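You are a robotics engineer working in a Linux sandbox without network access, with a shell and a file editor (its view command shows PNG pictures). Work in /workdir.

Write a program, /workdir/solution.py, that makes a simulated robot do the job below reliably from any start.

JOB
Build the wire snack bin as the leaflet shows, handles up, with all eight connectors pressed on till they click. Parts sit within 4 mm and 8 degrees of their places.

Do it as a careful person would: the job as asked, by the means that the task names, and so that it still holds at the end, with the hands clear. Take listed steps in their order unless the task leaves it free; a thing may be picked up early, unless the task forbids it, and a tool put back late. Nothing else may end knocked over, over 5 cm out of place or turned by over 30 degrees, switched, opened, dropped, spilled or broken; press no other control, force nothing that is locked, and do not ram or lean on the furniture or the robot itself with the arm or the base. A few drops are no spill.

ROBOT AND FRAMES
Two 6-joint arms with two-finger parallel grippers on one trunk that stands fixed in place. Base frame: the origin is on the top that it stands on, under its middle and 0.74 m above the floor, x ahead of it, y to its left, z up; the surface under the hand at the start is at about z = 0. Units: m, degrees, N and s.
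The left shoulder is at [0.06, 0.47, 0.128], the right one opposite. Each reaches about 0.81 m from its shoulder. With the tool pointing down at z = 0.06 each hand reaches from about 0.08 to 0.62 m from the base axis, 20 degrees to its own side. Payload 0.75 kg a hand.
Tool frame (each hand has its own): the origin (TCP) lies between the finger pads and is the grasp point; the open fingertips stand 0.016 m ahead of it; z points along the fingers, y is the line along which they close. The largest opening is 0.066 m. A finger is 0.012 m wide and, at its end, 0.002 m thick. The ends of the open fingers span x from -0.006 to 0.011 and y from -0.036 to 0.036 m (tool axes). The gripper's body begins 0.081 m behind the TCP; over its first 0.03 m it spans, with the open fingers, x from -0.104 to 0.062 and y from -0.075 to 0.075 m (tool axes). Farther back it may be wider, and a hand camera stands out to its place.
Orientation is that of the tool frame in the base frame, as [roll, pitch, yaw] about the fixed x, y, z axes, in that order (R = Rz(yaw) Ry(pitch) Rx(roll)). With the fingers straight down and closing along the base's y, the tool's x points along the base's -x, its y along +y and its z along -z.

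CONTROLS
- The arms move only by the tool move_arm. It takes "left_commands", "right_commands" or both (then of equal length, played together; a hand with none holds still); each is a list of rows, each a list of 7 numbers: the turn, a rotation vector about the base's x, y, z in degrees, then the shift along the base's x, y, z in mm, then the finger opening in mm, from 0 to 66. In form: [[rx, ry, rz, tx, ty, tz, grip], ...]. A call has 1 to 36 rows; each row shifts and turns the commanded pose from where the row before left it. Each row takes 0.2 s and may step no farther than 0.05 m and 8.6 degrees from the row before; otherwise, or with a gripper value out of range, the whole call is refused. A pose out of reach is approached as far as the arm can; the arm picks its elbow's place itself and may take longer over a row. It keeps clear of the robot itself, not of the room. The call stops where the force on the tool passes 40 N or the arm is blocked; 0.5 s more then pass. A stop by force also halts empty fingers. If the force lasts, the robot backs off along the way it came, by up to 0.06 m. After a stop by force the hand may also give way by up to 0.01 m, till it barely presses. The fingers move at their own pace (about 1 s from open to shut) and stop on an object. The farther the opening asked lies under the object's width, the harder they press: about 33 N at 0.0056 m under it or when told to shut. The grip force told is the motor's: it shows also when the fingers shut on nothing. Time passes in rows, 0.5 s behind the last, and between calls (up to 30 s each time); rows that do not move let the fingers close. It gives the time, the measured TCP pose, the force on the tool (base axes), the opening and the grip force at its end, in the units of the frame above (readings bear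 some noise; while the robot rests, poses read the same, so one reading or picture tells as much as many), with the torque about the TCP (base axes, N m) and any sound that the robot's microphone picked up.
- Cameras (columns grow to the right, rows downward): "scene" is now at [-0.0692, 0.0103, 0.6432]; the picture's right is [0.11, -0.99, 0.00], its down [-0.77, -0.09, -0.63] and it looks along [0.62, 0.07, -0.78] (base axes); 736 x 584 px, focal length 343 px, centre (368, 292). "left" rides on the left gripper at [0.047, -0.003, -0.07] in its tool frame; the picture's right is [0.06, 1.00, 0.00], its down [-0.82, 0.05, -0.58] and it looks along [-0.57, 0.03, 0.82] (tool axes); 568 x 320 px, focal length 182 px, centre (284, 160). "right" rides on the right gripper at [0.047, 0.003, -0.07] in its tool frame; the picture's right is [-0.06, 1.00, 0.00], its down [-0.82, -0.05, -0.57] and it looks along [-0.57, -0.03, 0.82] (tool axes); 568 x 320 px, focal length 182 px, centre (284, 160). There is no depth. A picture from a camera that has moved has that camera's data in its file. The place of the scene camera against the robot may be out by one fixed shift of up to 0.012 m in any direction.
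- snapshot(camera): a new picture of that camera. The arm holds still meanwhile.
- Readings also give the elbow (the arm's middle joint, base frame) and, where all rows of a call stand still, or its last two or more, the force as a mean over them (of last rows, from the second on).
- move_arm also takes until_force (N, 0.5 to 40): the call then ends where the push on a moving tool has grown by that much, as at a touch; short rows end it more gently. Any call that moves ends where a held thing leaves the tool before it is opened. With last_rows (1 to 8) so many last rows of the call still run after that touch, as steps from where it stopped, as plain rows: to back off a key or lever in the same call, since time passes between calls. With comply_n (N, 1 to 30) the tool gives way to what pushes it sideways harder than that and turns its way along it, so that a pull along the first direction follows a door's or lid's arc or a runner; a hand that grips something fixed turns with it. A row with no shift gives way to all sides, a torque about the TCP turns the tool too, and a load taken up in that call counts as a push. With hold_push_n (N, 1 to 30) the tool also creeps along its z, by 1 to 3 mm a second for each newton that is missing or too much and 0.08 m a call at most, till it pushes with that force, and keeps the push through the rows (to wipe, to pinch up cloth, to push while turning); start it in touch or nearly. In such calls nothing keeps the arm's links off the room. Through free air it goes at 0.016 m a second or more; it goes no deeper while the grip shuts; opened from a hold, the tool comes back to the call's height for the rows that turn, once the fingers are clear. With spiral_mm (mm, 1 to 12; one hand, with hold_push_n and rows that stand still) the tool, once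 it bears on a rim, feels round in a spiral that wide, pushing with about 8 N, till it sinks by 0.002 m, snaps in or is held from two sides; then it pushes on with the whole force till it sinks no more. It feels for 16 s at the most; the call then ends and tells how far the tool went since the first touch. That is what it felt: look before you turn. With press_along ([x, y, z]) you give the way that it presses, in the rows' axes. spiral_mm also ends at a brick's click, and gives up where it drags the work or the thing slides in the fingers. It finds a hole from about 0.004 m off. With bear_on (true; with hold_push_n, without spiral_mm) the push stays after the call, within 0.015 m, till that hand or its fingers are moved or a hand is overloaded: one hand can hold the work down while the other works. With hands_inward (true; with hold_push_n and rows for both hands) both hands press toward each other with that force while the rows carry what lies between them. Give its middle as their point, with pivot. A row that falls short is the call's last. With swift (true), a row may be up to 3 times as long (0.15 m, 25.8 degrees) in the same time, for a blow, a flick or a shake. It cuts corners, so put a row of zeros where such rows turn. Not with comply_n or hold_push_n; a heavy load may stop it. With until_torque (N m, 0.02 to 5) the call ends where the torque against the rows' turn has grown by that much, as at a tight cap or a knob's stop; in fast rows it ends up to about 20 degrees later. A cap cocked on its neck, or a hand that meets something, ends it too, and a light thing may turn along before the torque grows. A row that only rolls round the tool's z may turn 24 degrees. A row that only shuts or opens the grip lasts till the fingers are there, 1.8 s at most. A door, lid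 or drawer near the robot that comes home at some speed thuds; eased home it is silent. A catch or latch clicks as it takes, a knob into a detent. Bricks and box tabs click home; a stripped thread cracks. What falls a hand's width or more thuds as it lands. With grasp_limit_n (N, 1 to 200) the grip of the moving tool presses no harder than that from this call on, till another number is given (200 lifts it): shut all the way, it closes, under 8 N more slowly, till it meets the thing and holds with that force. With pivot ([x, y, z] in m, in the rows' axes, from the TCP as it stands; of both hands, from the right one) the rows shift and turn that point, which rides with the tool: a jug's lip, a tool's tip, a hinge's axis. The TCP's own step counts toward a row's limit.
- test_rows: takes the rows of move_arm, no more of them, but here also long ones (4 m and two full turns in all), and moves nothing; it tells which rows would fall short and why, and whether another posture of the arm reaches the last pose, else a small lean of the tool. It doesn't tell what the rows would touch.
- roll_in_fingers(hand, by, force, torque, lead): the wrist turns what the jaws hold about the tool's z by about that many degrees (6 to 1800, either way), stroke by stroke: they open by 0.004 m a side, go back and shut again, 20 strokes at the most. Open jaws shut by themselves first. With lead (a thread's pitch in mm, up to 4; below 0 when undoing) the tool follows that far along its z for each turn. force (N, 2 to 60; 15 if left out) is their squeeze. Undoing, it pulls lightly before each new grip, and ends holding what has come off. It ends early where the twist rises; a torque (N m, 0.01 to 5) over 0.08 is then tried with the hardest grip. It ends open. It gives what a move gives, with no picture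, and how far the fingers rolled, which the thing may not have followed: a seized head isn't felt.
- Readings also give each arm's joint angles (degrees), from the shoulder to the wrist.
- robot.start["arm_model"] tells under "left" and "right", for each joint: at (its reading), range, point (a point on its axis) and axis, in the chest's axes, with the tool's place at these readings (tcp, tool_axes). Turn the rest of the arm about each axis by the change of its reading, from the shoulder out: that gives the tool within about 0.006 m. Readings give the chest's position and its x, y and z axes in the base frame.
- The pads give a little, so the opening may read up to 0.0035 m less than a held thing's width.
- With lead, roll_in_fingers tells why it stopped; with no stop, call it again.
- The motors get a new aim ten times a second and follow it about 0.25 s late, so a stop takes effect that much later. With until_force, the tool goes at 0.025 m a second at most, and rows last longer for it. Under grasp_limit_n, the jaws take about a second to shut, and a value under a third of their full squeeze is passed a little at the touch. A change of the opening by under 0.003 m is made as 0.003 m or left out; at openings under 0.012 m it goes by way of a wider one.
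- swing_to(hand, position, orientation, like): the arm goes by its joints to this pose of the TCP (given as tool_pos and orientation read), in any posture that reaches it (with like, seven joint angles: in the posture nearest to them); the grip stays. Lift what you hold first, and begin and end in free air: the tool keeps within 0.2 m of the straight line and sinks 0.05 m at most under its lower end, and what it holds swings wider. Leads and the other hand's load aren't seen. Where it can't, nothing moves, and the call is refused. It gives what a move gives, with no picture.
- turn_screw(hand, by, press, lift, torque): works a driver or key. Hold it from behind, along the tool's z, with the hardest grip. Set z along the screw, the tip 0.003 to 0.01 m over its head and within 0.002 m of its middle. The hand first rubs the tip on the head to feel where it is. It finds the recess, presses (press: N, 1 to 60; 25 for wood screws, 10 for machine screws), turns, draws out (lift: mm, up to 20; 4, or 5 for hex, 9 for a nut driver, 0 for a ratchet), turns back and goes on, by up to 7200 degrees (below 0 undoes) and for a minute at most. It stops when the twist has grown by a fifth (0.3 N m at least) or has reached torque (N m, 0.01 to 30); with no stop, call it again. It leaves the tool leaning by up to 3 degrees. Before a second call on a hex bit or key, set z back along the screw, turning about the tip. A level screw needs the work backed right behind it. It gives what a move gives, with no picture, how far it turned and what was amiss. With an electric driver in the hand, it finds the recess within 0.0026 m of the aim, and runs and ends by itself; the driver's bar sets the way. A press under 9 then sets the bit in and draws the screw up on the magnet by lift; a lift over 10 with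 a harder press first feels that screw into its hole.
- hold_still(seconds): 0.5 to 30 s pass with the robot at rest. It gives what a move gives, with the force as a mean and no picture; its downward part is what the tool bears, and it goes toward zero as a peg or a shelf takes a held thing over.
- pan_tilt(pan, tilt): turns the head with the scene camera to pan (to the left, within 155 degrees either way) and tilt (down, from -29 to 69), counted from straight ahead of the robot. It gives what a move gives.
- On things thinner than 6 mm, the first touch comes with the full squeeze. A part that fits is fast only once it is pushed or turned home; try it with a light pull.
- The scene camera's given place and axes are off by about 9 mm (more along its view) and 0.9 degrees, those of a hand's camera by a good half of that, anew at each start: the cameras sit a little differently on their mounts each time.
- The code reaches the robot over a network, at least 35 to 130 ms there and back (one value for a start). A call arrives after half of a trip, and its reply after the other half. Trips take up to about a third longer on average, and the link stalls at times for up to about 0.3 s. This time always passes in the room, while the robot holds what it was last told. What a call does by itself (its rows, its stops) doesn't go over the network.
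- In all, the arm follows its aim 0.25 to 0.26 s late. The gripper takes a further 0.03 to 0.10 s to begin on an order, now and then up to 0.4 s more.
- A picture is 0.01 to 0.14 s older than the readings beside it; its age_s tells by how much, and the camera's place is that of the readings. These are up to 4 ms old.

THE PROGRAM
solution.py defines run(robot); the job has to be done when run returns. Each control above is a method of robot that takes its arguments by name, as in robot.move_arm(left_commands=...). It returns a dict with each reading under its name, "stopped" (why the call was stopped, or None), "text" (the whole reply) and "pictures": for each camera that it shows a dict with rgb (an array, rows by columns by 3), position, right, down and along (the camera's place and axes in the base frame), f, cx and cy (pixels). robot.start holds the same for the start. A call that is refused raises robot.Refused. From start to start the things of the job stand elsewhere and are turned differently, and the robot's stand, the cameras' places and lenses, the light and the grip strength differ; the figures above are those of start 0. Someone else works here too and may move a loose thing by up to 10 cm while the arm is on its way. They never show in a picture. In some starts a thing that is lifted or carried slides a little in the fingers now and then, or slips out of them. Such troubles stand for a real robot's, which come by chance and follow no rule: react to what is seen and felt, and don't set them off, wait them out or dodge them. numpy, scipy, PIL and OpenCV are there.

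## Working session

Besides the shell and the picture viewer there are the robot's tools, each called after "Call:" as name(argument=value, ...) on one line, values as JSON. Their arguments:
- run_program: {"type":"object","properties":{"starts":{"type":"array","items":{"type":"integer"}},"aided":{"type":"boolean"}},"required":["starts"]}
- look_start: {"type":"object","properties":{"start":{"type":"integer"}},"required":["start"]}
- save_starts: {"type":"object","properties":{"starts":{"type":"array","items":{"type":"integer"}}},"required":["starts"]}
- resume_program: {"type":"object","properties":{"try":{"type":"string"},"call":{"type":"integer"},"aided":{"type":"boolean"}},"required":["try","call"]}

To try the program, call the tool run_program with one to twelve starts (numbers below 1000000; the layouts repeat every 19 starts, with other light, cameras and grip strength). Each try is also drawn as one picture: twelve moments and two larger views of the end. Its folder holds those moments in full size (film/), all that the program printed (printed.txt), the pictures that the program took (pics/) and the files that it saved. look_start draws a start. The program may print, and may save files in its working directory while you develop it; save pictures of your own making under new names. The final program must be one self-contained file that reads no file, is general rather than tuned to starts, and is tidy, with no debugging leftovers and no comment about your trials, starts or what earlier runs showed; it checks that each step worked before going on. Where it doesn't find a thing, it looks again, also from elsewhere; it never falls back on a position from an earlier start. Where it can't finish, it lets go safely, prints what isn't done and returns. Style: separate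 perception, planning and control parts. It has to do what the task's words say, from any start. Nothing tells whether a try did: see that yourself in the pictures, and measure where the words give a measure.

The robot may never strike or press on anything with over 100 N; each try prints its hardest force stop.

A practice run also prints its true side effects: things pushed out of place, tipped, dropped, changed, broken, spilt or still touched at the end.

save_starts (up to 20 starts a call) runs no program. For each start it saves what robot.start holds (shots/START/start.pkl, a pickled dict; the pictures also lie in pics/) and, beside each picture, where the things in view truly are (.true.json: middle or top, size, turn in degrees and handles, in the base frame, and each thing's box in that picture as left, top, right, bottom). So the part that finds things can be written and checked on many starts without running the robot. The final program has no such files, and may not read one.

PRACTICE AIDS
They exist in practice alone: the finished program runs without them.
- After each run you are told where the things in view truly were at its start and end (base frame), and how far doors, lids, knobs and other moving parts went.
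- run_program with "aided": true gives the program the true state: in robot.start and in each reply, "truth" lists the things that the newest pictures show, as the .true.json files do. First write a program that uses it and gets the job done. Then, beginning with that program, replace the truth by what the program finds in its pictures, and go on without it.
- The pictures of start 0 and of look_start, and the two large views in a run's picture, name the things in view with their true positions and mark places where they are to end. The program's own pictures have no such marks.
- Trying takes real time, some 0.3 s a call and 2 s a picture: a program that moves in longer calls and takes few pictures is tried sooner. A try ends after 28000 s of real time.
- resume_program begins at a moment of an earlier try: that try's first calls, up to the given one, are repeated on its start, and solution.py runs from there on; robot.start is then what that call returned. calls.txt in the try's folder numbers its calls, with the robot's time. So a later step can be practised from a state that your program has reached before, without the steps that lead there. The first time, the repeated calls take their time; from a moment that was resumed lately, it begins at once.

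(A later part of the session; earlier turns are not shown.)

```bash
    """Postures to pass through, straight in joint space, or None."""
    ends = obstacles.clearance(*arm_balls(arm, np.array([start, goal]), hand))

    def asides(q):
        raised, room = arm.joints(pose(t=np.outer([0.04, 0.08, 0.14], UP)) @ arm.tool(q), q)
        drawn = q - np.outer([12, 25, 40], [0, DEG, 0, 0, 0, 0])
        return [q, *raised[room > 3 * DEG], *drawn, np.r_[q[0], PARKED[1:]]]

    def stepped(vias):
        legs = [np.linspace(a, b, 2 + int(abs(b - a).max() / (2 * DEG)))
                for a, b in zip([start] + vias, vias + [goal])]
        return np.vstack(legs)

    options = [[a, b] for a, b in product(asides(start), asides(goal))]
    options.sort(key=lambda vias: abs(np.diff([start, *vias, goal], axis=0)).max(1).sum())
    for vias in options:
        path = stepped(vias)
        centres, radii = arm_balls(arm, path, hand)
        gone = np.r_[0, np.cumsum(norm(np.diff(centres[:, 0], axis=0)))]
        needed = np.minimum(margin, np.minimum(ends[0] + 0.2 * gone,
                                               ends[1] + 0.2 * (gone[-1] - gone)) - 0.002)
        if (obstacles.clearance(centres, radii) >= needed).all():
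            return [q for q in vias if q is not start and q is not goal] + [goal]
    return None


def bearing(arm, points):
    out = points - arm.shoulder
    return np.arctan2(out[..., 1], out[..., 0])


def viewpoints(arm, target, distances, rolls=(0,)):
    """Tool poses whose camera has the target between the fingertips, and their lines of sight."""
    heading, tilt, roll, distance = grid(bearing(arm, target) + span(90, 15) * DEG,
                                         np.arange(-20, 71, 10) * DEG, rolls, distances).T
    R = pointing(heading, tilt) @ turn(2, roll)
    mount = arm.mount()
    sights = R @ mount[:3, :3] @ np.array([0, -0.29, 0.957])
    return pose(R, target - distance[:, None] * sights - R @ mount[:3, 3]), sights


def fresh_view(arm, target, distances, steepness, hand, obstacles, taken, rolls=(0,)):
    """A posture for a picture of the target that differs from the postures already taken."""
    poses, sights = viewpoints(arm, target, distances, rolls)
    down = np.arcsin(-sights[:, 2]) / DEG
    keep = (down > steepness[0]) & (down < steepness[1])
    q, cost = strain(arm, poses[keep], hand, obstacles, 0.04, 0.06)
    cost = cost + abs(q[:, 3]) * 0.2 + abs(q[:, 5]) * 0.2 - 2 * np.sin(down[keep] * DEG)
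    if taken:
        cost -= 3 * np.minimum(cdist(q * [3, 2, 2, 1, 1, 0.5], np.array(taken)
                                     * [3, 2, 2, 1, 1, 0.5]).min(1), 1.5)
    return q[cost.argmin()] if np.isfinite(cost).any() else None


CONNECTOR_OPENING = 0.048
SEAT_HEIGHTS = {FOOT: DISC_HEIGHT, TOP: 0.112, LONG: 0.014, SHORT: 0.014}
BACKED = shift(z=-0.045)  # in the tool frame: where the hand waits and looks before it grips


def connector_seat(kind, corner):
    return shift(*STUDS[corner, :2], SEAT_HEIGHTS[kind])


def connector_grips(kind):
    """Tool poses in a connector's frame, and how little each is liked."""
    heading, tilt, depth = grid(np.arange(0, 360, 7.5) * DEG,
                                np.array([12, 20, 28, 36, 44, 52]) * DEG, [0.005, 0.009]).T
    grips = pose(pointing(heading, tilt), np.outer(kind.height - depth, UP)) @ shift(x=-0.002)
    return grips, abs(tilt / DEG - 18) / 20 + 0.3 * (depth < 0.008)


def twist(q):
    """Pressing with a rolled forearm loads its weakest joint."""
    return 0.5 * abs(np.sin(q[..., 3]))


def plan_connector(arm, parts, seat, room, other):
    """The loose connector to fetch, the grip on it and its pose on the seat; None if none works."""
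    kind = parts[0].kind
    grips, cost = connector_grips(kind)
    seats = seat @ flat(0, 0, np.arange(4) * np.pi / 2)
    hand = hand_balls(CONNECTOR_OPENING)
    obstacles = Obstacles(room.blocks(), other)
    q, placing = strain(arm, seats[:, None] @ grips, hand_balls(0.042), obstacles, roomy=0.006)
    placing += twist(q) + strain(arm, shift(z=0.03) @ seats[:, None] @ grips, hand, obstacles)[1]
    cost = cost + placing.min(0)
    usable = np.flatnonzero(np.isfinite(cost))
    best, choice = np.inf, None
    for part in parts if len(usable) else ():
        obstacles = Obstacles(room.blocks([part]), other)
        total = cost[usable] + sum(share * strain(arm, T, hand, obstacles)[1] for share, T in (
            (1.0, part.pose @ grips[usable]), (0.3, part.pose @ grips[usable] @ BACKED),
            (0.3, shift(z=0.05) @ part.pose @ grips[usable])))
        if total.min() < best:
            best, k = total.min(), usable[total.argmin()]
            choice = part, grips[k], inv(seat) @ seats[placing[:, k].argmin()]
    return choice


def footprint(floors):
    points = np.vstack([np.linspace(STUDS[i - 1], STUDS[i], 7)[1:] for i in range(4)])
    return place(floors, points + 0.005 * UP), np.full(len(points), RADIUS)


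def site_cost(arm, floors, obstacles):
    """How awkward it is for the arm to build on the floor panel at these poses."""
    farthest = norm((place(floors, STUDS) - arm.shoulder)[..., :2]).max(-1)
    askew = abs(wrap(yaw_of(floors) - bearing(arm, floors[..., :3, 3]) - np.pi / 4, np.pi / 2))
    clear = obstacles.clearance(*footprint(floors))
    return (np.maximum(farthest - 0.59, 0) + 0.025 * askew
            + 0.7 * np.maximum(0.035 - clear, 0) + 1.0 * (clear < 0.012))


def plan_drag(arm, room, other):
    """A foot, a grip on it and the floor panel's way to a better site; None if none is better."""
    around = Obstacles(room.around_bin(), table=False)
    x, y, yaw = *room.floor[:2, 3], yaw_of(room.floor)
    moves = grid(span(0.24, 0.012), span(0.2, 0.0125), span(105, 7.5) * DEG)
    moves = moves[x + moves[:, 0] > room.leaflet[0, 3] + 0.18]
    cost = site_cost(arm, flat(*(moves + [x, y, yaw]).T), around)
    cost += 0.02 * norm(moves[:, :2]) + 0.005 * abs(moves[:, 2])
    now = site_cost(arm, room.floor[None], around)[0]
    needed = min(0.008, around.clearance(*footprint(room.floor[None]))[0] - 0.002)
    grips, dislike = connector_grips(FOOT)
    grips, dislike = grips[1::2], dislike[1::2]
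    share = np.linspace(0, 1, 21)[:, None]
    tried = 0
    for k in np.argsort(cost)[:600]:
        if cost[k] > now - 0.012 or tried == 40:
            break
        for shifting, turning in (share, share), (share ** 2, share ** 0.5), (share ** 0.5, share ** 2):
            way = flat(*([x, y, yaw] + moves[k] * np.c_[shifting, shifting, turning]).T)
            if around.clearance(*footprint(way)).min() < needed:
                continue
            tried += 1
            for corner in room.fitted(FOOT):
                held = way[::5, None] @ room.built[FOOT, corner].pose @ grips
                held = np.concatenate([held, held[[0, -1]] @ BACKED])
                q, costs = strain(arm, held, hand_balls(CONNECTOR_OPENING),
                                  Obstacles(room.around_bin(), other), 0.005)
                costs = dislike + costs.max(0) + np.where(
                    abs(np.diff(q[:5], axis=0)).max((0, 2)) > 60 * DEG, np.inf, 0)
                if costs.min() < 5:
                    return corner, grips[costs.argmin()], way
            break
    return None
E
sed -i 's/^from scipy.optimize import least_squares, nnls/from scipy.optimize import nnls\nfrom scipy.spatial.distance import cdist/' src/00_head.py
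cat > src/60_control.py <<'E'
# ---------------------------------------------------------------------------
# Control
# ---------------------------------------------------------------------------


class Trouble(Exception):
    """A step did not work out."""


class Hand:
    """Moves one arm to true poses, making up for the play that friction gives its joints."""

    PLAY = np.array([0.11, 1.15, 0.36, 0.17, 0.25, 0.15]) * DEG
    DOUBT = np.array([0.06, 0.5, 0.17, 0.15, 0.13, 0.1]) * DEG  # of a step that turns a joint back
    STIFFNESS = np.array([5.0, 6.0, 5.0, 2.3, 2.3, 1.0]) / DEG  # N m / rad

    def __init__(self, robot, side):
        self.robot, self.side = robot, side
        self.arm = Arm(robot.start, side)
        self.opening = WIDEST
        self.load = None  # the part in the fingers, posed in the tool frame
        self.clicked = False
        self._note(robot.start)
        self.aim = self.q.copy()
        self.slack = np.zeros(6)  # the way in which each joint was last driven

    def _note(self, reply):
        self.q = self.arm.read_joints(reply)
        self.read_pose = self.arm.read_tool(reply)
        self.width = reply[self.side + "_width"]
        self.force = np.array(reply[self.side + "_ft_force"])
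        self.clicked |= "click" in reply.get("text", "")

    @property
    def tool(self):
        return self.arm.tool(self.q)

    @property
    def balls(self):
        return hand_balls(self.width, self.load)

    def send(self, aims, **options):
        """Runs the motors' aim through these joint angles; says whether nothing stopped it."""
        chain = [self.aim]
        for aim in aims:
            step = gap(*self.arm.chain(np.array([chain[-1], aim]))[0])
            count = 1 + int(max(norm(step[:3]) / (6.5 * DEG), norm(step[3:]) / 0.035,
                                abs(aim - chain[-1]).max() / (6 * DEG)))
            chain.extend(np.linspace(chain[-1], aim, count + 1)[1:])
        for first in range(0, len(chain) - 1, 36):
            part = np.array(chain[first:first + 37])
            poses = self.arm.chain(part)[0]
            steps = gap(poses[:-1], poses[1:])
            rows = np.c_[steps[:, :3] / DEG, steps[:, 3:] * 1000,
                         np.full(len(steps), self.opening * 1000)]
            reply = self.robot.move_arm(**{self.side + "_commands": rows.tolist()}, **options)
            self._note(reply)
            self.aim = part[-1]
            if "commanded pose is now the measured one" in reply["text"] or reply["stopped"]:
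                self.aim, self.slack = self.q.copy(), np.zeros(6)
                return False
        return True

    def follow(self, path, **options):
        """Leads the joints through these readings."""
        sag = self.aim - self.q - self.slack * self.PLAY
        aims, last = [], self.q
        for q in path:
            slack = np.where(abs(q - last) > 0.01 * DEG, np.sign(q - last), self.slack)
            if (slack != self.slack).any() and abs(q - last).max() > 2 * DEG:
                aims.append(last + sag + slack * self.PLAY)
            aims.append(q + sag + slack * self.PLAY)
            last, self.slack = q, slack
        return self.send(aims, **options)

    def glide(self, target, step=0.01, **options):
        """Moves the tool along a straight line."""
        way = gap(self.tool, target)
        count = 1 + int(max(norm(way[3:]) / step, norm(way[:3]) / (4 * DEG)))
        poses = nudged(self.tool, np.outer(np.arange(1, count + 1) / count, way))
        path, room = self.arm.joints(poses, self.q)
        if room[-1] < min(-2 * DEG, room[0]):
            raise Trouble("a straight move leads out of reach")
        return self.follow(path, **options)

    def miss(self, target, point):
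        """The turn to the target pose, and the shift that this means for a point on the tool."""
        way = gap(self.tool, target)
        return np.r_[way[:3], way[3:] + np.cross(way[:3], point - self.tool[:3, 3])]

    def nudge(self, target, point, weights):
        """One small step toward a pose; it turns a joint back only where that pays."""
        slope = weights[:, None] * self.arm.jacobian(self.q, point)
        wish = weights * self.miss(target, point)
        doubts = (norm(slope.T) * self.DOUBT) ** 2
        best, step = np.inf, None
        for signs in product((1, -1), repeat=6):
            sizes, rest = nnls(slope * signs, wish)
            cost = rest ** 2 + doubts[(signs != self.slack) & (sizes > 0)].sum()
            if cost < best:
                best, step = cost, sizes * signs
        return self.follow([self.q + step])

    def push(self, force, point):
        """Shifts the motors' aim so that the force on a tool that is held up grows by this much."""
        torque = self.arm.jacobian(self.q, point)[3:].T @ -force
        return self.send([self.aim + torque / self.STIFFNESS])

    def grip(self, opening):
        self.opening = opening
        self.send([self.aim])
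E
cat > src/45_eyes.py <<'E'
class Eyes:
    """Takes pictures and keeps the cameras' calibration and the room's model up to date."""

    ROUGH, FINE = leeway(4, 20), leeway([0.7, 0.7, 2], [6, 6, 3])
    STANDING = leeway([0.4, 0.4, 45], [6, 6, 2.5])

    def __init__(self, robot, hands, room):
        self.robot, self.room = robot, room
        self.hands = {hand.side: hand for hand in hands}
        self.rigs = {"scene": Mast(), **{hand.side: hand.arm for hand in hands}}
        self.calibration = Calibration(self.rigs)

    def snap(self, name):
        picture = self.robot.snapshot(camera=name)["pictures"][name]
        if name in self.hands:
            self.rigs[name].note_mount(self.hands[name].read_pose, camera_pose(picture))
        return self.posed(View(picture, name))

    def posed(self, view):
        """Brings a picture's camera pose and finger mask up to the newest calibration."""
        rig = self.rigs[view.name]
        view.camera = rig.camera(view.told)
        if view.name in self.hands:
            hide_fingers(view, view.camera @ inv(rig.mount()), self.hands[view.name].width)
        return view

    def sight_fingers(self, view):
        mount = self.rigs[view.name].mount()
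        found = match_fingers(view, mount, self.hands[view.name].width)
        if found.share > 0.85 and view.name not in self.calibration.fingers:
            self.calibration.add_fingers(view.name, mount, found)
            self.posed(view)

    def sight_fixtures(self, view):
        """The leaflet and the trays in a scene picture; says whether all are known by now."""
        room = self.room
        for name, found in (
                ("leaflet", find_rectangle(view, (*LEAFLET[:2], 0.002), (0.2, 0), 0.22,
                                           span(40, 4) * DEG, sides=3)),
                ("tray", find_rectangle(view, TRAY, (0.55, 0.38), 0.18, span(88, 4) * DEG)),
                ("rack", find_rectangle(view, TRAY, (0.52, -0.22), 0.18, span(88, 4) * DEG))):
            if found is not None:
                setattr(room, name, found)
        return all(T is not None for T in (room.leaflet, room.tray, room.rack))

    def _like_before(self, T):
        """The panel looks the same after a half turn; its corners keep their numbers."""
        before = self.room.floor
        if before is not None and abs(wrap(yaw_of(T) - yaw_of(before))) > np.pi / 2:
            return T @ flat(0, 0, np.pi)
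        return T

    def sight_floor(self, view, moved=False, rough=False):
        """Finds the floor panel in a picture, near its last place or else farther off."""
        room, feet = self.room, self.room.fitted(FOOT)
        if view.name == "scene":
            guess = self._like_before(seek_floor(view, (0.52, 0.05), 0.25, span(88, 4) * DEG)[0])
            found = match([view], partial(floor_shape, feet=feet, mesh=False), guess,
                          leeway(1, 10), (4, 3, 2, 2))
            found = found if found.share > 0.7 else None
        else:
            found = None if rough else match_floor(view, [room.floor], self.FINE, feet)
            if found is None:
                guesses = seek_floor(view, room.floor[:2, 3], 0.13,
                                     yaw_of(room.floor) + span(45, 3) * DEG)
                found = match_floor(view, guesses[:3], self.ROUGH if rough else self.FINE, feet)
        floor = found and self.calibration.add_floor(view.name, view, found, moved)
        if floor is None:
            return False
        room.floor = floor
        self.posed(view)
        return True

    def sight_connectors(self, views):
        """Lists the loose connectors anew from several pictures of the tray and its surroundings."""
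        room, found = self.room, []
        for guess in seek_connectors(views, room.tray[:2, 3] - [0.07, 0], 0.28):
            if norm(place(room.floor, STUDS)[:, :2] - guess[:2, 3]).min() < 1.5 * RADIUS:
                continue
            kind = connector_kind(views, guess)
            fit = match_connector(views, kind, guess, self.STANDING)
            if fit and all(norm(gap(fit.pose, p.pose)[3:]) > 1.5 * RADIUS for _, p in found):
                found.append((fit.share, Part(kind, fit.pose)))
        found.sort(key=lambda entry: -entry[0])
        room.loose = [part for part in room.loose if not part.kind.slots]
        for kind in FOOT, TOP:
            room.loose += [part for _, part in found if part.kind is kind][:4 - len(room.fitted(kind))]

    def sight_connector(self, view, part):
        """Measures a loose connector afresh; says whether it is still where it was."""
        found = match_connector([view], part.kind, part.pose, self.STANDING, (10, 6, 3, 2))
        if found:
            part.pose = levelled(found.pose, found.pose[2, 3])
        return bool(found)

    def sight_held_connector(self, view):
        hand = self.hands[view.name]
        tool = view.camera @ inv(hand.arm.mount())
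        prior = leeway([1, 2, 1], [2, 0.5, 2], tool[:3, :3])
        prior[:3, :3] -= np.outer(*[prior[:3, :3] @ UP] * 2) / (UP @ prior[:3, :3] @ UP + 10)
        found = match_connector([view], hand.load.kind, tool @ hand.load.pose, prior, (12, 8, 4, 2))
        if found:
            hand.load.pose = inv(tool) @ found.pose
        return bool(found)
E
python - <<'E'
s=open('/workdir/src/30_vision.py').read()
s=s.replace('''    def __init__(self, picture, camera):
''','''    def __init__(self, picture, name):
        self.name = name
''').replace('''        self.told = camera_pose(picture)
        self.camera = camera
''','''        self.told = self.camera = camera_pose(picture)
''')
open('/workdir/src/30_vision.py','w').write(s)
E
cat > src/70_job.py <<'E'
# ---------------------------------------------------------------------------
# The job
# ---------------------------------------------------------------------------

FINE_WEIGHTS = np.array([0.05, 0.05, 0.04, 1, 1, 0.4])


class Builder:
    """The left hand fits every part; the right hand passes it the panels and watches."""

    def __init__(self, robot):
        self.robot, self.room = robot, Room()
        self.left, self.right = Hand(robot, "left"), Hand(robot, "right")
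        self.eyes = Eyes(robot, (self.left, self.right), self.room)

    # -- getting about

    def other_balls(self, hand):
        other = self.right if hand is self.left else self.left
        return arm_balls(other.arm, other.q, other.balls)

    def obstacles(self, hand, skip=()):
        return Obstacles(self.room.blocks(skip), self.other_balls(hand))

    def travel(self, hand, q, margin=0.025):
        for leeway_left in margin, margin / 2:
            vias = route(hand.arm, hand.q, q, hand.balls, self.obstacles(hand), leeway_left)
            if vias:
                break
        else:
            raise Trouble("no free way for the %s arm" % hand.side)
        if not hand.follow([q for via in vias for q in (via, via)]):
            raise Trouble("the %s arm was stopped on its way" % hand.side)

    def reach(self, hand, T):
        q, room = hand.arm.joints(T)
        if room < 0:
            raise Trouble("out of the %s arm's reach" % hand.side)
        self.travel(hand, q)

    def park(self, hand):
        if abs(hand.q - PARKED).max() > 5 * DEG:
            self.travel(hand, PARKED)

    def settle(self, hand, target, point, drops, weights=FINE_WEIGHTS):
        """Comes down on a pose through these heights over it, as downward steps end most exactly."""
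        for drop in drops:
            hand.nudge(shift(z=drop) @ target, point + drop * UP, weights)

    # -- looking around

    def survey(self):
        for hand in self.left, self.right:
            lifts = hand.q - np.outer(np.arange(0, 40, 2), [0, DEG, 0, 0, 0, 0])
            high = lifts[np.argmax(hand.arm.tool(lifts)[:, 2, 3] > 0.33)]
            hand.follow([high, high, np.r_[0, high[1:]], PARKED])
        self.look_over_table()
        for hand in self.right, self.left:
            self.calibrate(hand)
            self.park(hand)
        self.look_over_table()
        self.find_connectors()

    def look_over_table(self):
        for head in None, (0, 52), (15, 45), (-15, 45):
            if head:
                self.robot.pan_tilt(pan=head[0], tilt=head[1])
            view = self.eyes.snap("scene")
            if self.eyes.sight_floor(view) & self.eyes.sight_fixtures(view):
                return
        raise Trouble("the floor panel, the trays or the leaflet are not to be seen")

    def look(self, hand, target, distances, steepness, taken, rolls=(0,)):
        """A picture of the target from a posture unlike those taken before."""
        q = fresh_view(hand.arm, target, distances, steepness, hand.balls, self.obstacles(hand),
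                       taken, rolls)
        if q is None:
            raise Trouble("no place to look from")
        taken.append(q)
        self.travel(hand, q, 0.04)
        return self.eyes.snap(hand.side)

    def calibrate(self, hand):
        taken, good = [], 0
        for _ in range(12):
            view = self.look(hand, self.room.floor[:3, 3], (0.2, 0.26, 0.32), (38, 90), taken,
                             (0, -70 * DEG, 70 * DEG) if good > 1 else (0,))
            self.eyes.sight_fingers(view)
            good += self.eyes.sight_floor(view, rough=good < 3)
            if good == 6:
                return
        raise Trouble("the %s camera does not make out the floor panel" % hand.side)

    def find_connectors(self):
        room, views, taken = self.room, [], []
        self.left.grip(WIDEST)
        for x, y in (0.03, 0), (-0.14, 0), (-0.05, 0), (-0.1, -0.1), (-0.1, 0.1), (0.05, 0):
            views.append(self.look(self.left, room.tray[:3, 3] + [x, y, 0], (0.22, 0.28), (40, 62),
                                   taken))
            if len(views) > 2:
                self.eyes.sight_connectors(views)
                if sum(bool(part.kind.slots) for part in room.loose) == 8 - len(
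                        room.fitted(FOOT) + room.fitted(TOP)):
                    return

    # -- connectors

    def take(self, hand, target, opening):
        """From its waiting pose the hand moves in on a part and shuts."""
        if hand.opening != opening:
            hand.grip(opening)
        hand.glide(target @ shift(z=-0.025))
        if not hand.glide(shift(z=0.005) @ target, until_force=15):
            raise Trouble("the %s hand met something on its way in" % hand.side)
        self.settle(hand, target, target[:3, 3], (0.002, 0))
        hand.grip(0)

    def fetch_connector(self, kind, seat):
        """Takes a loose connector up; gives the turn about its axis that it is to have on the seat."""
        hand, room = self.left, self.room
        for _ in range(4):
            parts = [part for part in room.loose if part.kind is kind]
            plan = parts and plan_connector(hand.arm, parts, room.floor @ seat, room,
                                            self.other_balls(hand))
            if plan:
                part, grip, spin = plan
                planned = part.pose
                self.reach(hand, planned @ grip @ BACKED)
            if not plan or not self.eyes.sight_connector(self.eyes.snap(hand.side), part):
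                self.find_connectors()
            elif abs(gap(planned, part.pose) / np.repeat([5 * DEG, 0.004], 3)).max() < 1:
                break
        else:
            raise Trouble("no %s can be gripped" % kind.name)
        self.take(hand, part.pose @ grip, CONNECTOR_OPENING)
        if abs(hand.width - 0.034) > 0.004:
            raise Trouble("the grip missed the %s" % kind.name)
        room.loose.remove(part)
        hand.load = Part(kind, inv(hand.tool) @ part.pose)
        hand.load.pose[1, 3] = 0
        hand.glide(shift(z=0.05) @ hand.tool)
        return spin

    def sink(self, hand, seat, engaged, weights=FINE_WEIGHTS):
        """Lowers the held part onto its seat; gives the free force reading and the height left."""
        target, point = seat @ inv(hand.load.pose), seat[:3, 3]
        hand.glide(shift(z=engaged + 0.016) @ target)
        self.settle(hand, target, point, engaged + np.array([0.012, 0.009, 0.006]), weights)
        free = hand.force
        for _ in range(24):
            now = hand.tool @ hand.load.pose
            height = now[2, 3] - point[2]
            if hand.force[2] - free[2] > 7 or height < -0.004:
                break
            if height > engaged:
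                off = norm((now[:3, 3] - point)[:2]) > 0.0007 and height < engaged + 0.004
                self.settle(hand, target, point, [height - (0.0005 if off else 0.0025)], weights)
            else:
                hand.nudge(shift(z=-0.003) @ hand.tool, now[:3, 3], weights * [1, 1, 1, 1, 1, 2.5])
        return free, height

    def press(self, hand, point, free):
        """Raises a straight downward push till a click is heard, and eases off again."""
        start = hand.aim
        for level in 12, 17, 22, 26, 29, 31, 32:
            if hand.clicked:
                break
            missing = level * UP - (hand.force - free)
            if not hand.push(np.clip(missing * [0.6, 0.6, 0.9], -7, 7), point):
                return hand.clicked
        hand.send([start])
        return hand.clicked

    def let_go(self, hand, opening):
        hand.grip(opening)
        hand.load = None
        hand.glide(hand.tool @ BACKED)

    def fit_connector(self, kind, corner):
        hand, room = self.left, self.room
        seat = connector_seat(kind, corner)
        seat = seat @ self.fetch_connector(kind, seat)
        self.reach(hand, shift(z=0.05) @ room.floor @ seat @ inv(hand.load.pose))
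        view = self.eyes.snap(hand.side)
        self.eyes.sight_floor(view)
        self.eyes.sight_held_connector(view)
        hand.clicked = False
        free, height = self.sink(hand, room.floor @ seat, STUD_HEIGHT - DISC_HEIGHT)
        self.press(hand, (room.floor @ seat)[:3, 3], free)
        self.let_go(hand, CONNECTOR_OPENING)
        room.built[kind, corner] = Part(kind, connector_seat(kind, corner))

    def drag_floor(self):
        """Slides the floor panel, by a fitted foot, to where the left hand reaches all of it."""
        hand, room = self.left, self.room
        for _ in range(3):
            plan = plan_drag(hand.arm, room, self.other_balls(hand))
            if not plan:
                return
            corner, grip, way = plan
            grip = room.built[FOOT, corner].pose @ grip
            self.reach(hand, room.floor @ grip @ BACKED)
            self.eyes.sight_floor(self.eyes.snap(hand.side))
            self.take(hand, room.floor @ grip, CONNECTOR_OPENING)
            grip = inv(room.floor) @ hand.tool
            for leg in np.array_split(way[1:], 4):
                hand.follow(hand.arm.joints(shift(z=0.001) @ leg @ grip, hand.q)[0])
            room.floor = levelled(hand.tool @ inv(grip))
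            self.let_go(hand, CONNECTOR_OPENING)
            self.find_floor(moved=True)

    def find_floor(self, moved=False):
        taken, good = [], 0
        self.left.grip(WIDEST)
        for _ in range(5):
            view = self.look(self.left, self.room.floor[:3, 3], (0.18, 0.24), (40, 90), taken)
            good += self.eyes.sight_floor(view, moved and not good)
            if good == 2:
                return
        raise Trouble("the floor panel is not to be seen")

    def fit_feet(self):
        room = self.room
        for _ in range(4):
            bare = [corner for corner in range(4) if corner not in room.fitted(FOOT)]
            away = norm(place(room.floor, STUDS[bare]) - self.left.arm.shoulder)
            self.fit_connector(FOOT, bare[away.argmin()])
            if len(bare) == 4:
                self.drag_floor()
E
cat > dev/wrap.py <<'E'
import pickle as _pk, time as _time, traceback as _tb
np.set_printoptions(precision=2, suppress=True, linewidth=200)
def g6(A,B): return gap(A,B)/np.r_[[DEG]*3,[.001]*3]
class Spy:
    def __init__(s, robot):
        s.r=robot; s.start=robot.start; s.Refused=robot.Refused; s.n=0; s.t0=_time.time(); s.log=[]; s.limit=globals().get('LIMIT',2400)
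        s.last=robot.start; s.seen={}; s.pics=0; s.sounds=[]
        _pk.dump({k:v for k,v in robot.start.items()},open('start.pkl','wb'))
    def __reduce__(s): return (_get_spy,())
    def __getattr__(s, name):
        f=getattr(s.r,name)
        def call(**kw):
            if _time.time()-s.t0>s.limit: raise SystemExit('wall clock')
            r=f(**kw); s.n+=1
            if 'left_tool_pos' in r: s.last=r
            if name=='snapshot': s.pics+=1; s.truth=r.get('truth',[])
            extra=[l for l in r['text'].split('\n') if not l.startswith(('time','left_','right_','chest','head pan','left joints','right joints','stops so far'))]
            if extra and name!='snapshot': say('   !',s.n,' | '.join(extra)[:230])
            s.log.append((s.n,name,kw,{k:v for k,v in r.items() if k!='pictures'}))
            return r
        return call
    def note(s,tag,**kw): s.log.append((s.n,'note',tag,_pk.loads(_pk.dumps(kw))))
def _get_spy(): return SPY
def say(*a): print(*a,file=TRACE,flush=True)
def checkpoint(b,tag): _pk.dump(b,open(f'ck_{SPY.n}.pkl','wb')); say('checkpoint',tag,SPY.n)
def _spy_on():
    g=globals(); m0=g['match']; v0=View.__init__
    def init(s,*a): v0(s,*a); s.index=SPY.pics; s.call=SPY.n
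    View.__init__=init
    def match(views,shape,*a,**k):
        r=m0(views,shape,*a,**k)
        for v in views:
            M=carried(r.pose,shape((v.eye-r.pose[:3,3])@r.pose[:3,:3])); uv=v.project(M[:,:3])[0]
            SPY.log.append((SPY.n,'match',v.index,dict(uv=uv[v.shows(uv)].astype('float32'),share=r.share,count=r.count,pose=r.pose,camera=v.camera,by=_tb.extract_stack(limit=2)[0].name)))
        return r
    g['match']=match
    p0=Eyes.posed
    def posed(s,v):
        r=p0(s,v); SPY.log.append((SPY.n,'view',v.index,dict(camera=v.camera,name=v.name,q={k:h.q for k,h in s.hands.items()},tool={k:h.tool for k,h in s.hands.items()},mount={k:h.arm.mount() for k,h in s.hands.items()},width={k:h.width for k,h in s.hands.items()},load={k:h.load and (h.load.kind.name,h.load.pose.copy()) for k,h in s.hands.items()},floor=s.room.floor))); return r
    Eyes.posed=posed
    def trace(cls,name):
        f=getattr(cls,name)
        def w(s,*a,**k):
            before=s.room.floor; loads={n:h.load and h.load.pose.copy() for n,h in s.hands.items()}; parts=[(p,p.pose.copy()) for p in a if isinstance(p,Part)]
            r=f(s,*a,**k); o=[]
            if name=='sight_floor' and before is not None: o=[g6(before,s.room.floor)[2:5],'cost %.0f n %d'%(s.calibration.cost,len(s.calibration.stands))]
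            if 'held' in name: o=[g6(loads[n],h.load.pose) for n,h in s.hands.items() if h.load]
            o+=[g6(T,p.pose) for p,T in parts]
            say('  ',SPY.n,name,*['%s#%d'%(v.name,v.index) for v in a if isinstance(v,View)],r if isinstance(r,(bool,np.bool_,type(None))) else '',*o); return r
        setattr(cls,name,w)
    for n in dir(Eyes):
        if n.startswith('sight_'): trace(Eyes,n)
    def step(name):
        f=getattr(Builder,name)
        def w(s,*a,**k):
            say(SPY.n,name,*[getattr(x,'name',getattr(x,'side',x)) for x in a if isinstance(x,(Kind,Hand,int,str,np.integer))],'wall %.0f cpu %.0f'%(_time.time()-SPY.t0,_time.process_time()))
            old=s.__dict__.get('_ref')
            if name in('sink',): s._ref=a[1]; Hand._watch=(a[0],a[1])
            try: return f(s,*a,**k)
            except Trouble as e: say('   TROUBLE in',name,e); raise
            finally:
                if name in('let_go',): Hand._watch=None
        setattr(Builder,name,w)
    for n,f in list(vars(Builder).items()):
        if callable(f) and not n.startswith('_') and n not in('other_balls','obstacles','travel','reach','settle','look','park'): step(n)
    Hand._watch=None; n0=Hand._note
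    def _note(s,r):
        n0(s,r)
        if Hand._watch and Hand._watch[0] is s and s.load: say('     ',SPY.n,g6(Hand._watch[1],s.tool@s.load.pose),'F',s.force,'w %.1f'%(s.width*1000))
    Hand._note=_note
_run=run
def run(robot):
    global SPY,TRACE
    TRACE=open('trace.txt','w'); SPY=Spy(robot); c0=_time.process_time(); _spy_on()
    try: _run(SPY)
    except BaseException: print(_tb.format_exc()[-900:]); say(_tb.format_exc())
    finally:
        _pk.dump(SPY.log,open('log.pkl','wb')); print('calls',SPY.n,'pics',SPY.pics,'wall %.0f cpu %.0f'%(_time.time()-SPY.t0,_time.process_time()-c0))
E
cat > dev/expb.py <<'E'
LIMIT=1200
def run(robot):
    b=Builder(robot); b.survey(); checkpoint(b,'survey')
    for p in b.room.loose: say(p.kind.name,p.pose[:3,3]*1000,round(yaw_of(p.pose)/DEG))
    try: b.fit_feet()
    finally: checkpoint(b,'feet')
    b.park(b.left)
    b.eyes.sight_floor(b.eyes.snap('scene'))
    taken=[]
    for i in range(5): b.look(b.right,b.room.rack[:3,3]+[0,0,.07],(.2,.26),(25,70),taken)
    b.park(b.right); checkpoint(b,'end')
E
dev/build.sh dev/expb.py; cat > /tmp/t.py <<'E'
import sys; sys.path.insert(0,'/workdir/dev')
from util import *
KINDS={'foot connector':FOOT,'top connector':TOP,'long wire panel':LONG,'short wire panel':SHORT}
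def room_of(n):
    st=pickle.load(open(f'/workdir/shots/{n}/start.pkl','rb')); R=Room(); v=View(st['pictures']['scene'],'scene')
    e=Eyes(None,[],R); e.sight_fixtures(v)
    for t in things(n):
        T=flat(*t['centre'][:2],t['yaw']*DEG,t['foot_top_z'][0]); Q=T@flat(0,0,-np.pi/2)
        if t['name'] in KINDS: R.loose.append(Part(KINDS[t['name']],T))
        if 'floor' in t['name']: R.floor=T
        if 'leaf' in t['name']: R.leaflet=Q
        if t['name']=='connector tray': R.tray=Q
        if t['name']=='panel tray': R.rack=Q
    return R,Arm(st,'left'),Arm(st,'right')
if __name__=='__main__':
  for n in range(19):
    R,A,B=room_of(n); other=arm_balls(B,PARKED,hand_balls(.066)); t0=time.time()
    c=int(norm(place(R.floor,STUDS)-A.shoulder).argmin()); R.built[FOOT,c]=Part(FOOT,connector_seat(FOOT,c)); o=[]
    for i in range(3):
        p=plan_drag(A,R,other)
        if not p: break
        o.append(np.round(g6(R.floor,p[2][-1])[2:5])); R.floor=p[2][-1]
    t1=time.time(); tl=[]
    for c in range(4):
        p=plan_connector(A,[x for x in R.loose if x.kind is FOOT],R.floor@connector_seat(FOOT,c),R,other); tl.append(p and round(180-lean_of(p[1])/DEG))
    print(n,*o,'site',R.floor[:2,3],round(yaw_of(R.floor)/DEG),'far %.3f'%norm((place(R.floor,STUDS)-A.shoulder)[:,:2]).max(),tl,'%.1f %.1f'%(t1-t0,time.time()-t1))
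E
cp /tmp/t.py dev/rooms.py; python dev/rooms.py
```

```text
0 [ -7. -96. 113.] site [0.42 0.18] -176 far 0.596 [20, 20, 20, 20] 1.6 2.8
1 [-38. -96.  50.] site [0.41 0.16] 88 far 0.594 [20, 20, 20, 20] 1.3 2.8
2 [  7. -48. 100.] site [0.44 0.17] -179 far 0.615 [20, 20, 20, 20] 1.3 2.8
3 [-82. -72.  63.] site [0.46 0.18] -90 far 0.620 [20, 20, 20, 20] 1.3 2.5
4 [ 15. -96.  25.] site [0.45 0.03] -91 far 0.726 [52, 20, 20, 28] 1.1 1.3
5 [-15. -72.  38.] site [0.43 0.17] 4 far 0.605 [20, 20, 20, 20] 1.6 3.2
6 [  -8. -144.   75.] site [0.37 0.15] 90 far 0.581 [20, 20, 20, 20] 1.6 3.1
7 [-52. -96.  25.] site [0.41 0.18] -87 far 0.589 [20, 20, 20, 20] 1.5 3.1
8 [-60. -72.  38.] site [0.42 0.12] 88 far 0.631 [20, 36, None, 20] 1.1 2.3
9 [-60. -84.  25.] site [0.4  0.16] -87 far 0.589 [20, 20, 20, 20] 1.2 2.9
10 [ -15. -144.   75.] site [0.46 0.05] 81 far 0.713 [20, 20, 44, 20] 1.5 1.9
11 [ -7. -60.  38.] site [0.42 0.18] 3 far 0.599 [20, 20, 20, 20] 1.6 3.0
12 [  15. -120.   50.] site [0.41 0.13] -89 far 0.622 [20, 20, 20, 20] 1.4 3.0
13 [-22. -72. 100.] site [0.42 0.18] -176 far 0.595 [20, 20, 20, 20] 1.7 3.2
14 [ 15. -96.  25.] site [0.38 0.14] 91 far 0.597 [20, 20, 20, 20] 1.4 3.0
15 [-38. -96.  38.] site [0.39 0.13] 86 far 0.607 [20, 28, None, 20] 1.4 1.9
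16 [ 68. -72.  38.] site [0.41 0.17] -90 far 0.596 [20, 20, 20, 20] 1.5 3.2
17 [ 22. -72. 100.] site [0.42 0.17] 88 far 0.592 [20, 20, 20, 20] 1.5 3.1
18 [ -7. -96.  13.] site [0.43 0.16] 2 far 0.614 [20, 20, 20, 20] 1.6 2.9
```

```bash
cd /workdir; ls; ls src dev runs | head -80; wc -l src/*
```

```text
dev
pics
runs
shots
solution.py
src
start0
dev:
base.py
build.sh
calib1.py
calib2.py
calib3.py
exp1.py
expa.py
expb.py
kin.py
lib.py
rig.py
rooms.py
tile.py
util.py
vis.py
wrap.py

runs:
002_start0
003_start0
004_start0
005_start0
006_start0
006_start2
006_start8
007_start1
007_start3
007_start8

src:
00_head.py
10_geometry.py
20_arm.py
25_parts.py
30_vision.py
32_fingers.py
33_plan.py
34_floor.py
36_connectors.py
40_calibration.py
45_eyes.py
50_planning.py
60_control.py
70_job.py
   12 src/00_head.py
  104 src/10_geometry.py
  146 src/20_arm.py
   55 src/25_parts.py
  153 src/30_vision.py
   24 src/32_fingers.py
   45 src/33_plan.py
   56 src/34_floor.py
  102 src/36_connectors.py
   69 src/40_calibration.py
  104 src/45_eyes.py
  259 src/50_planning.py
  111 src/60_control.py
  229 src/70_job.py
 1469 total
```

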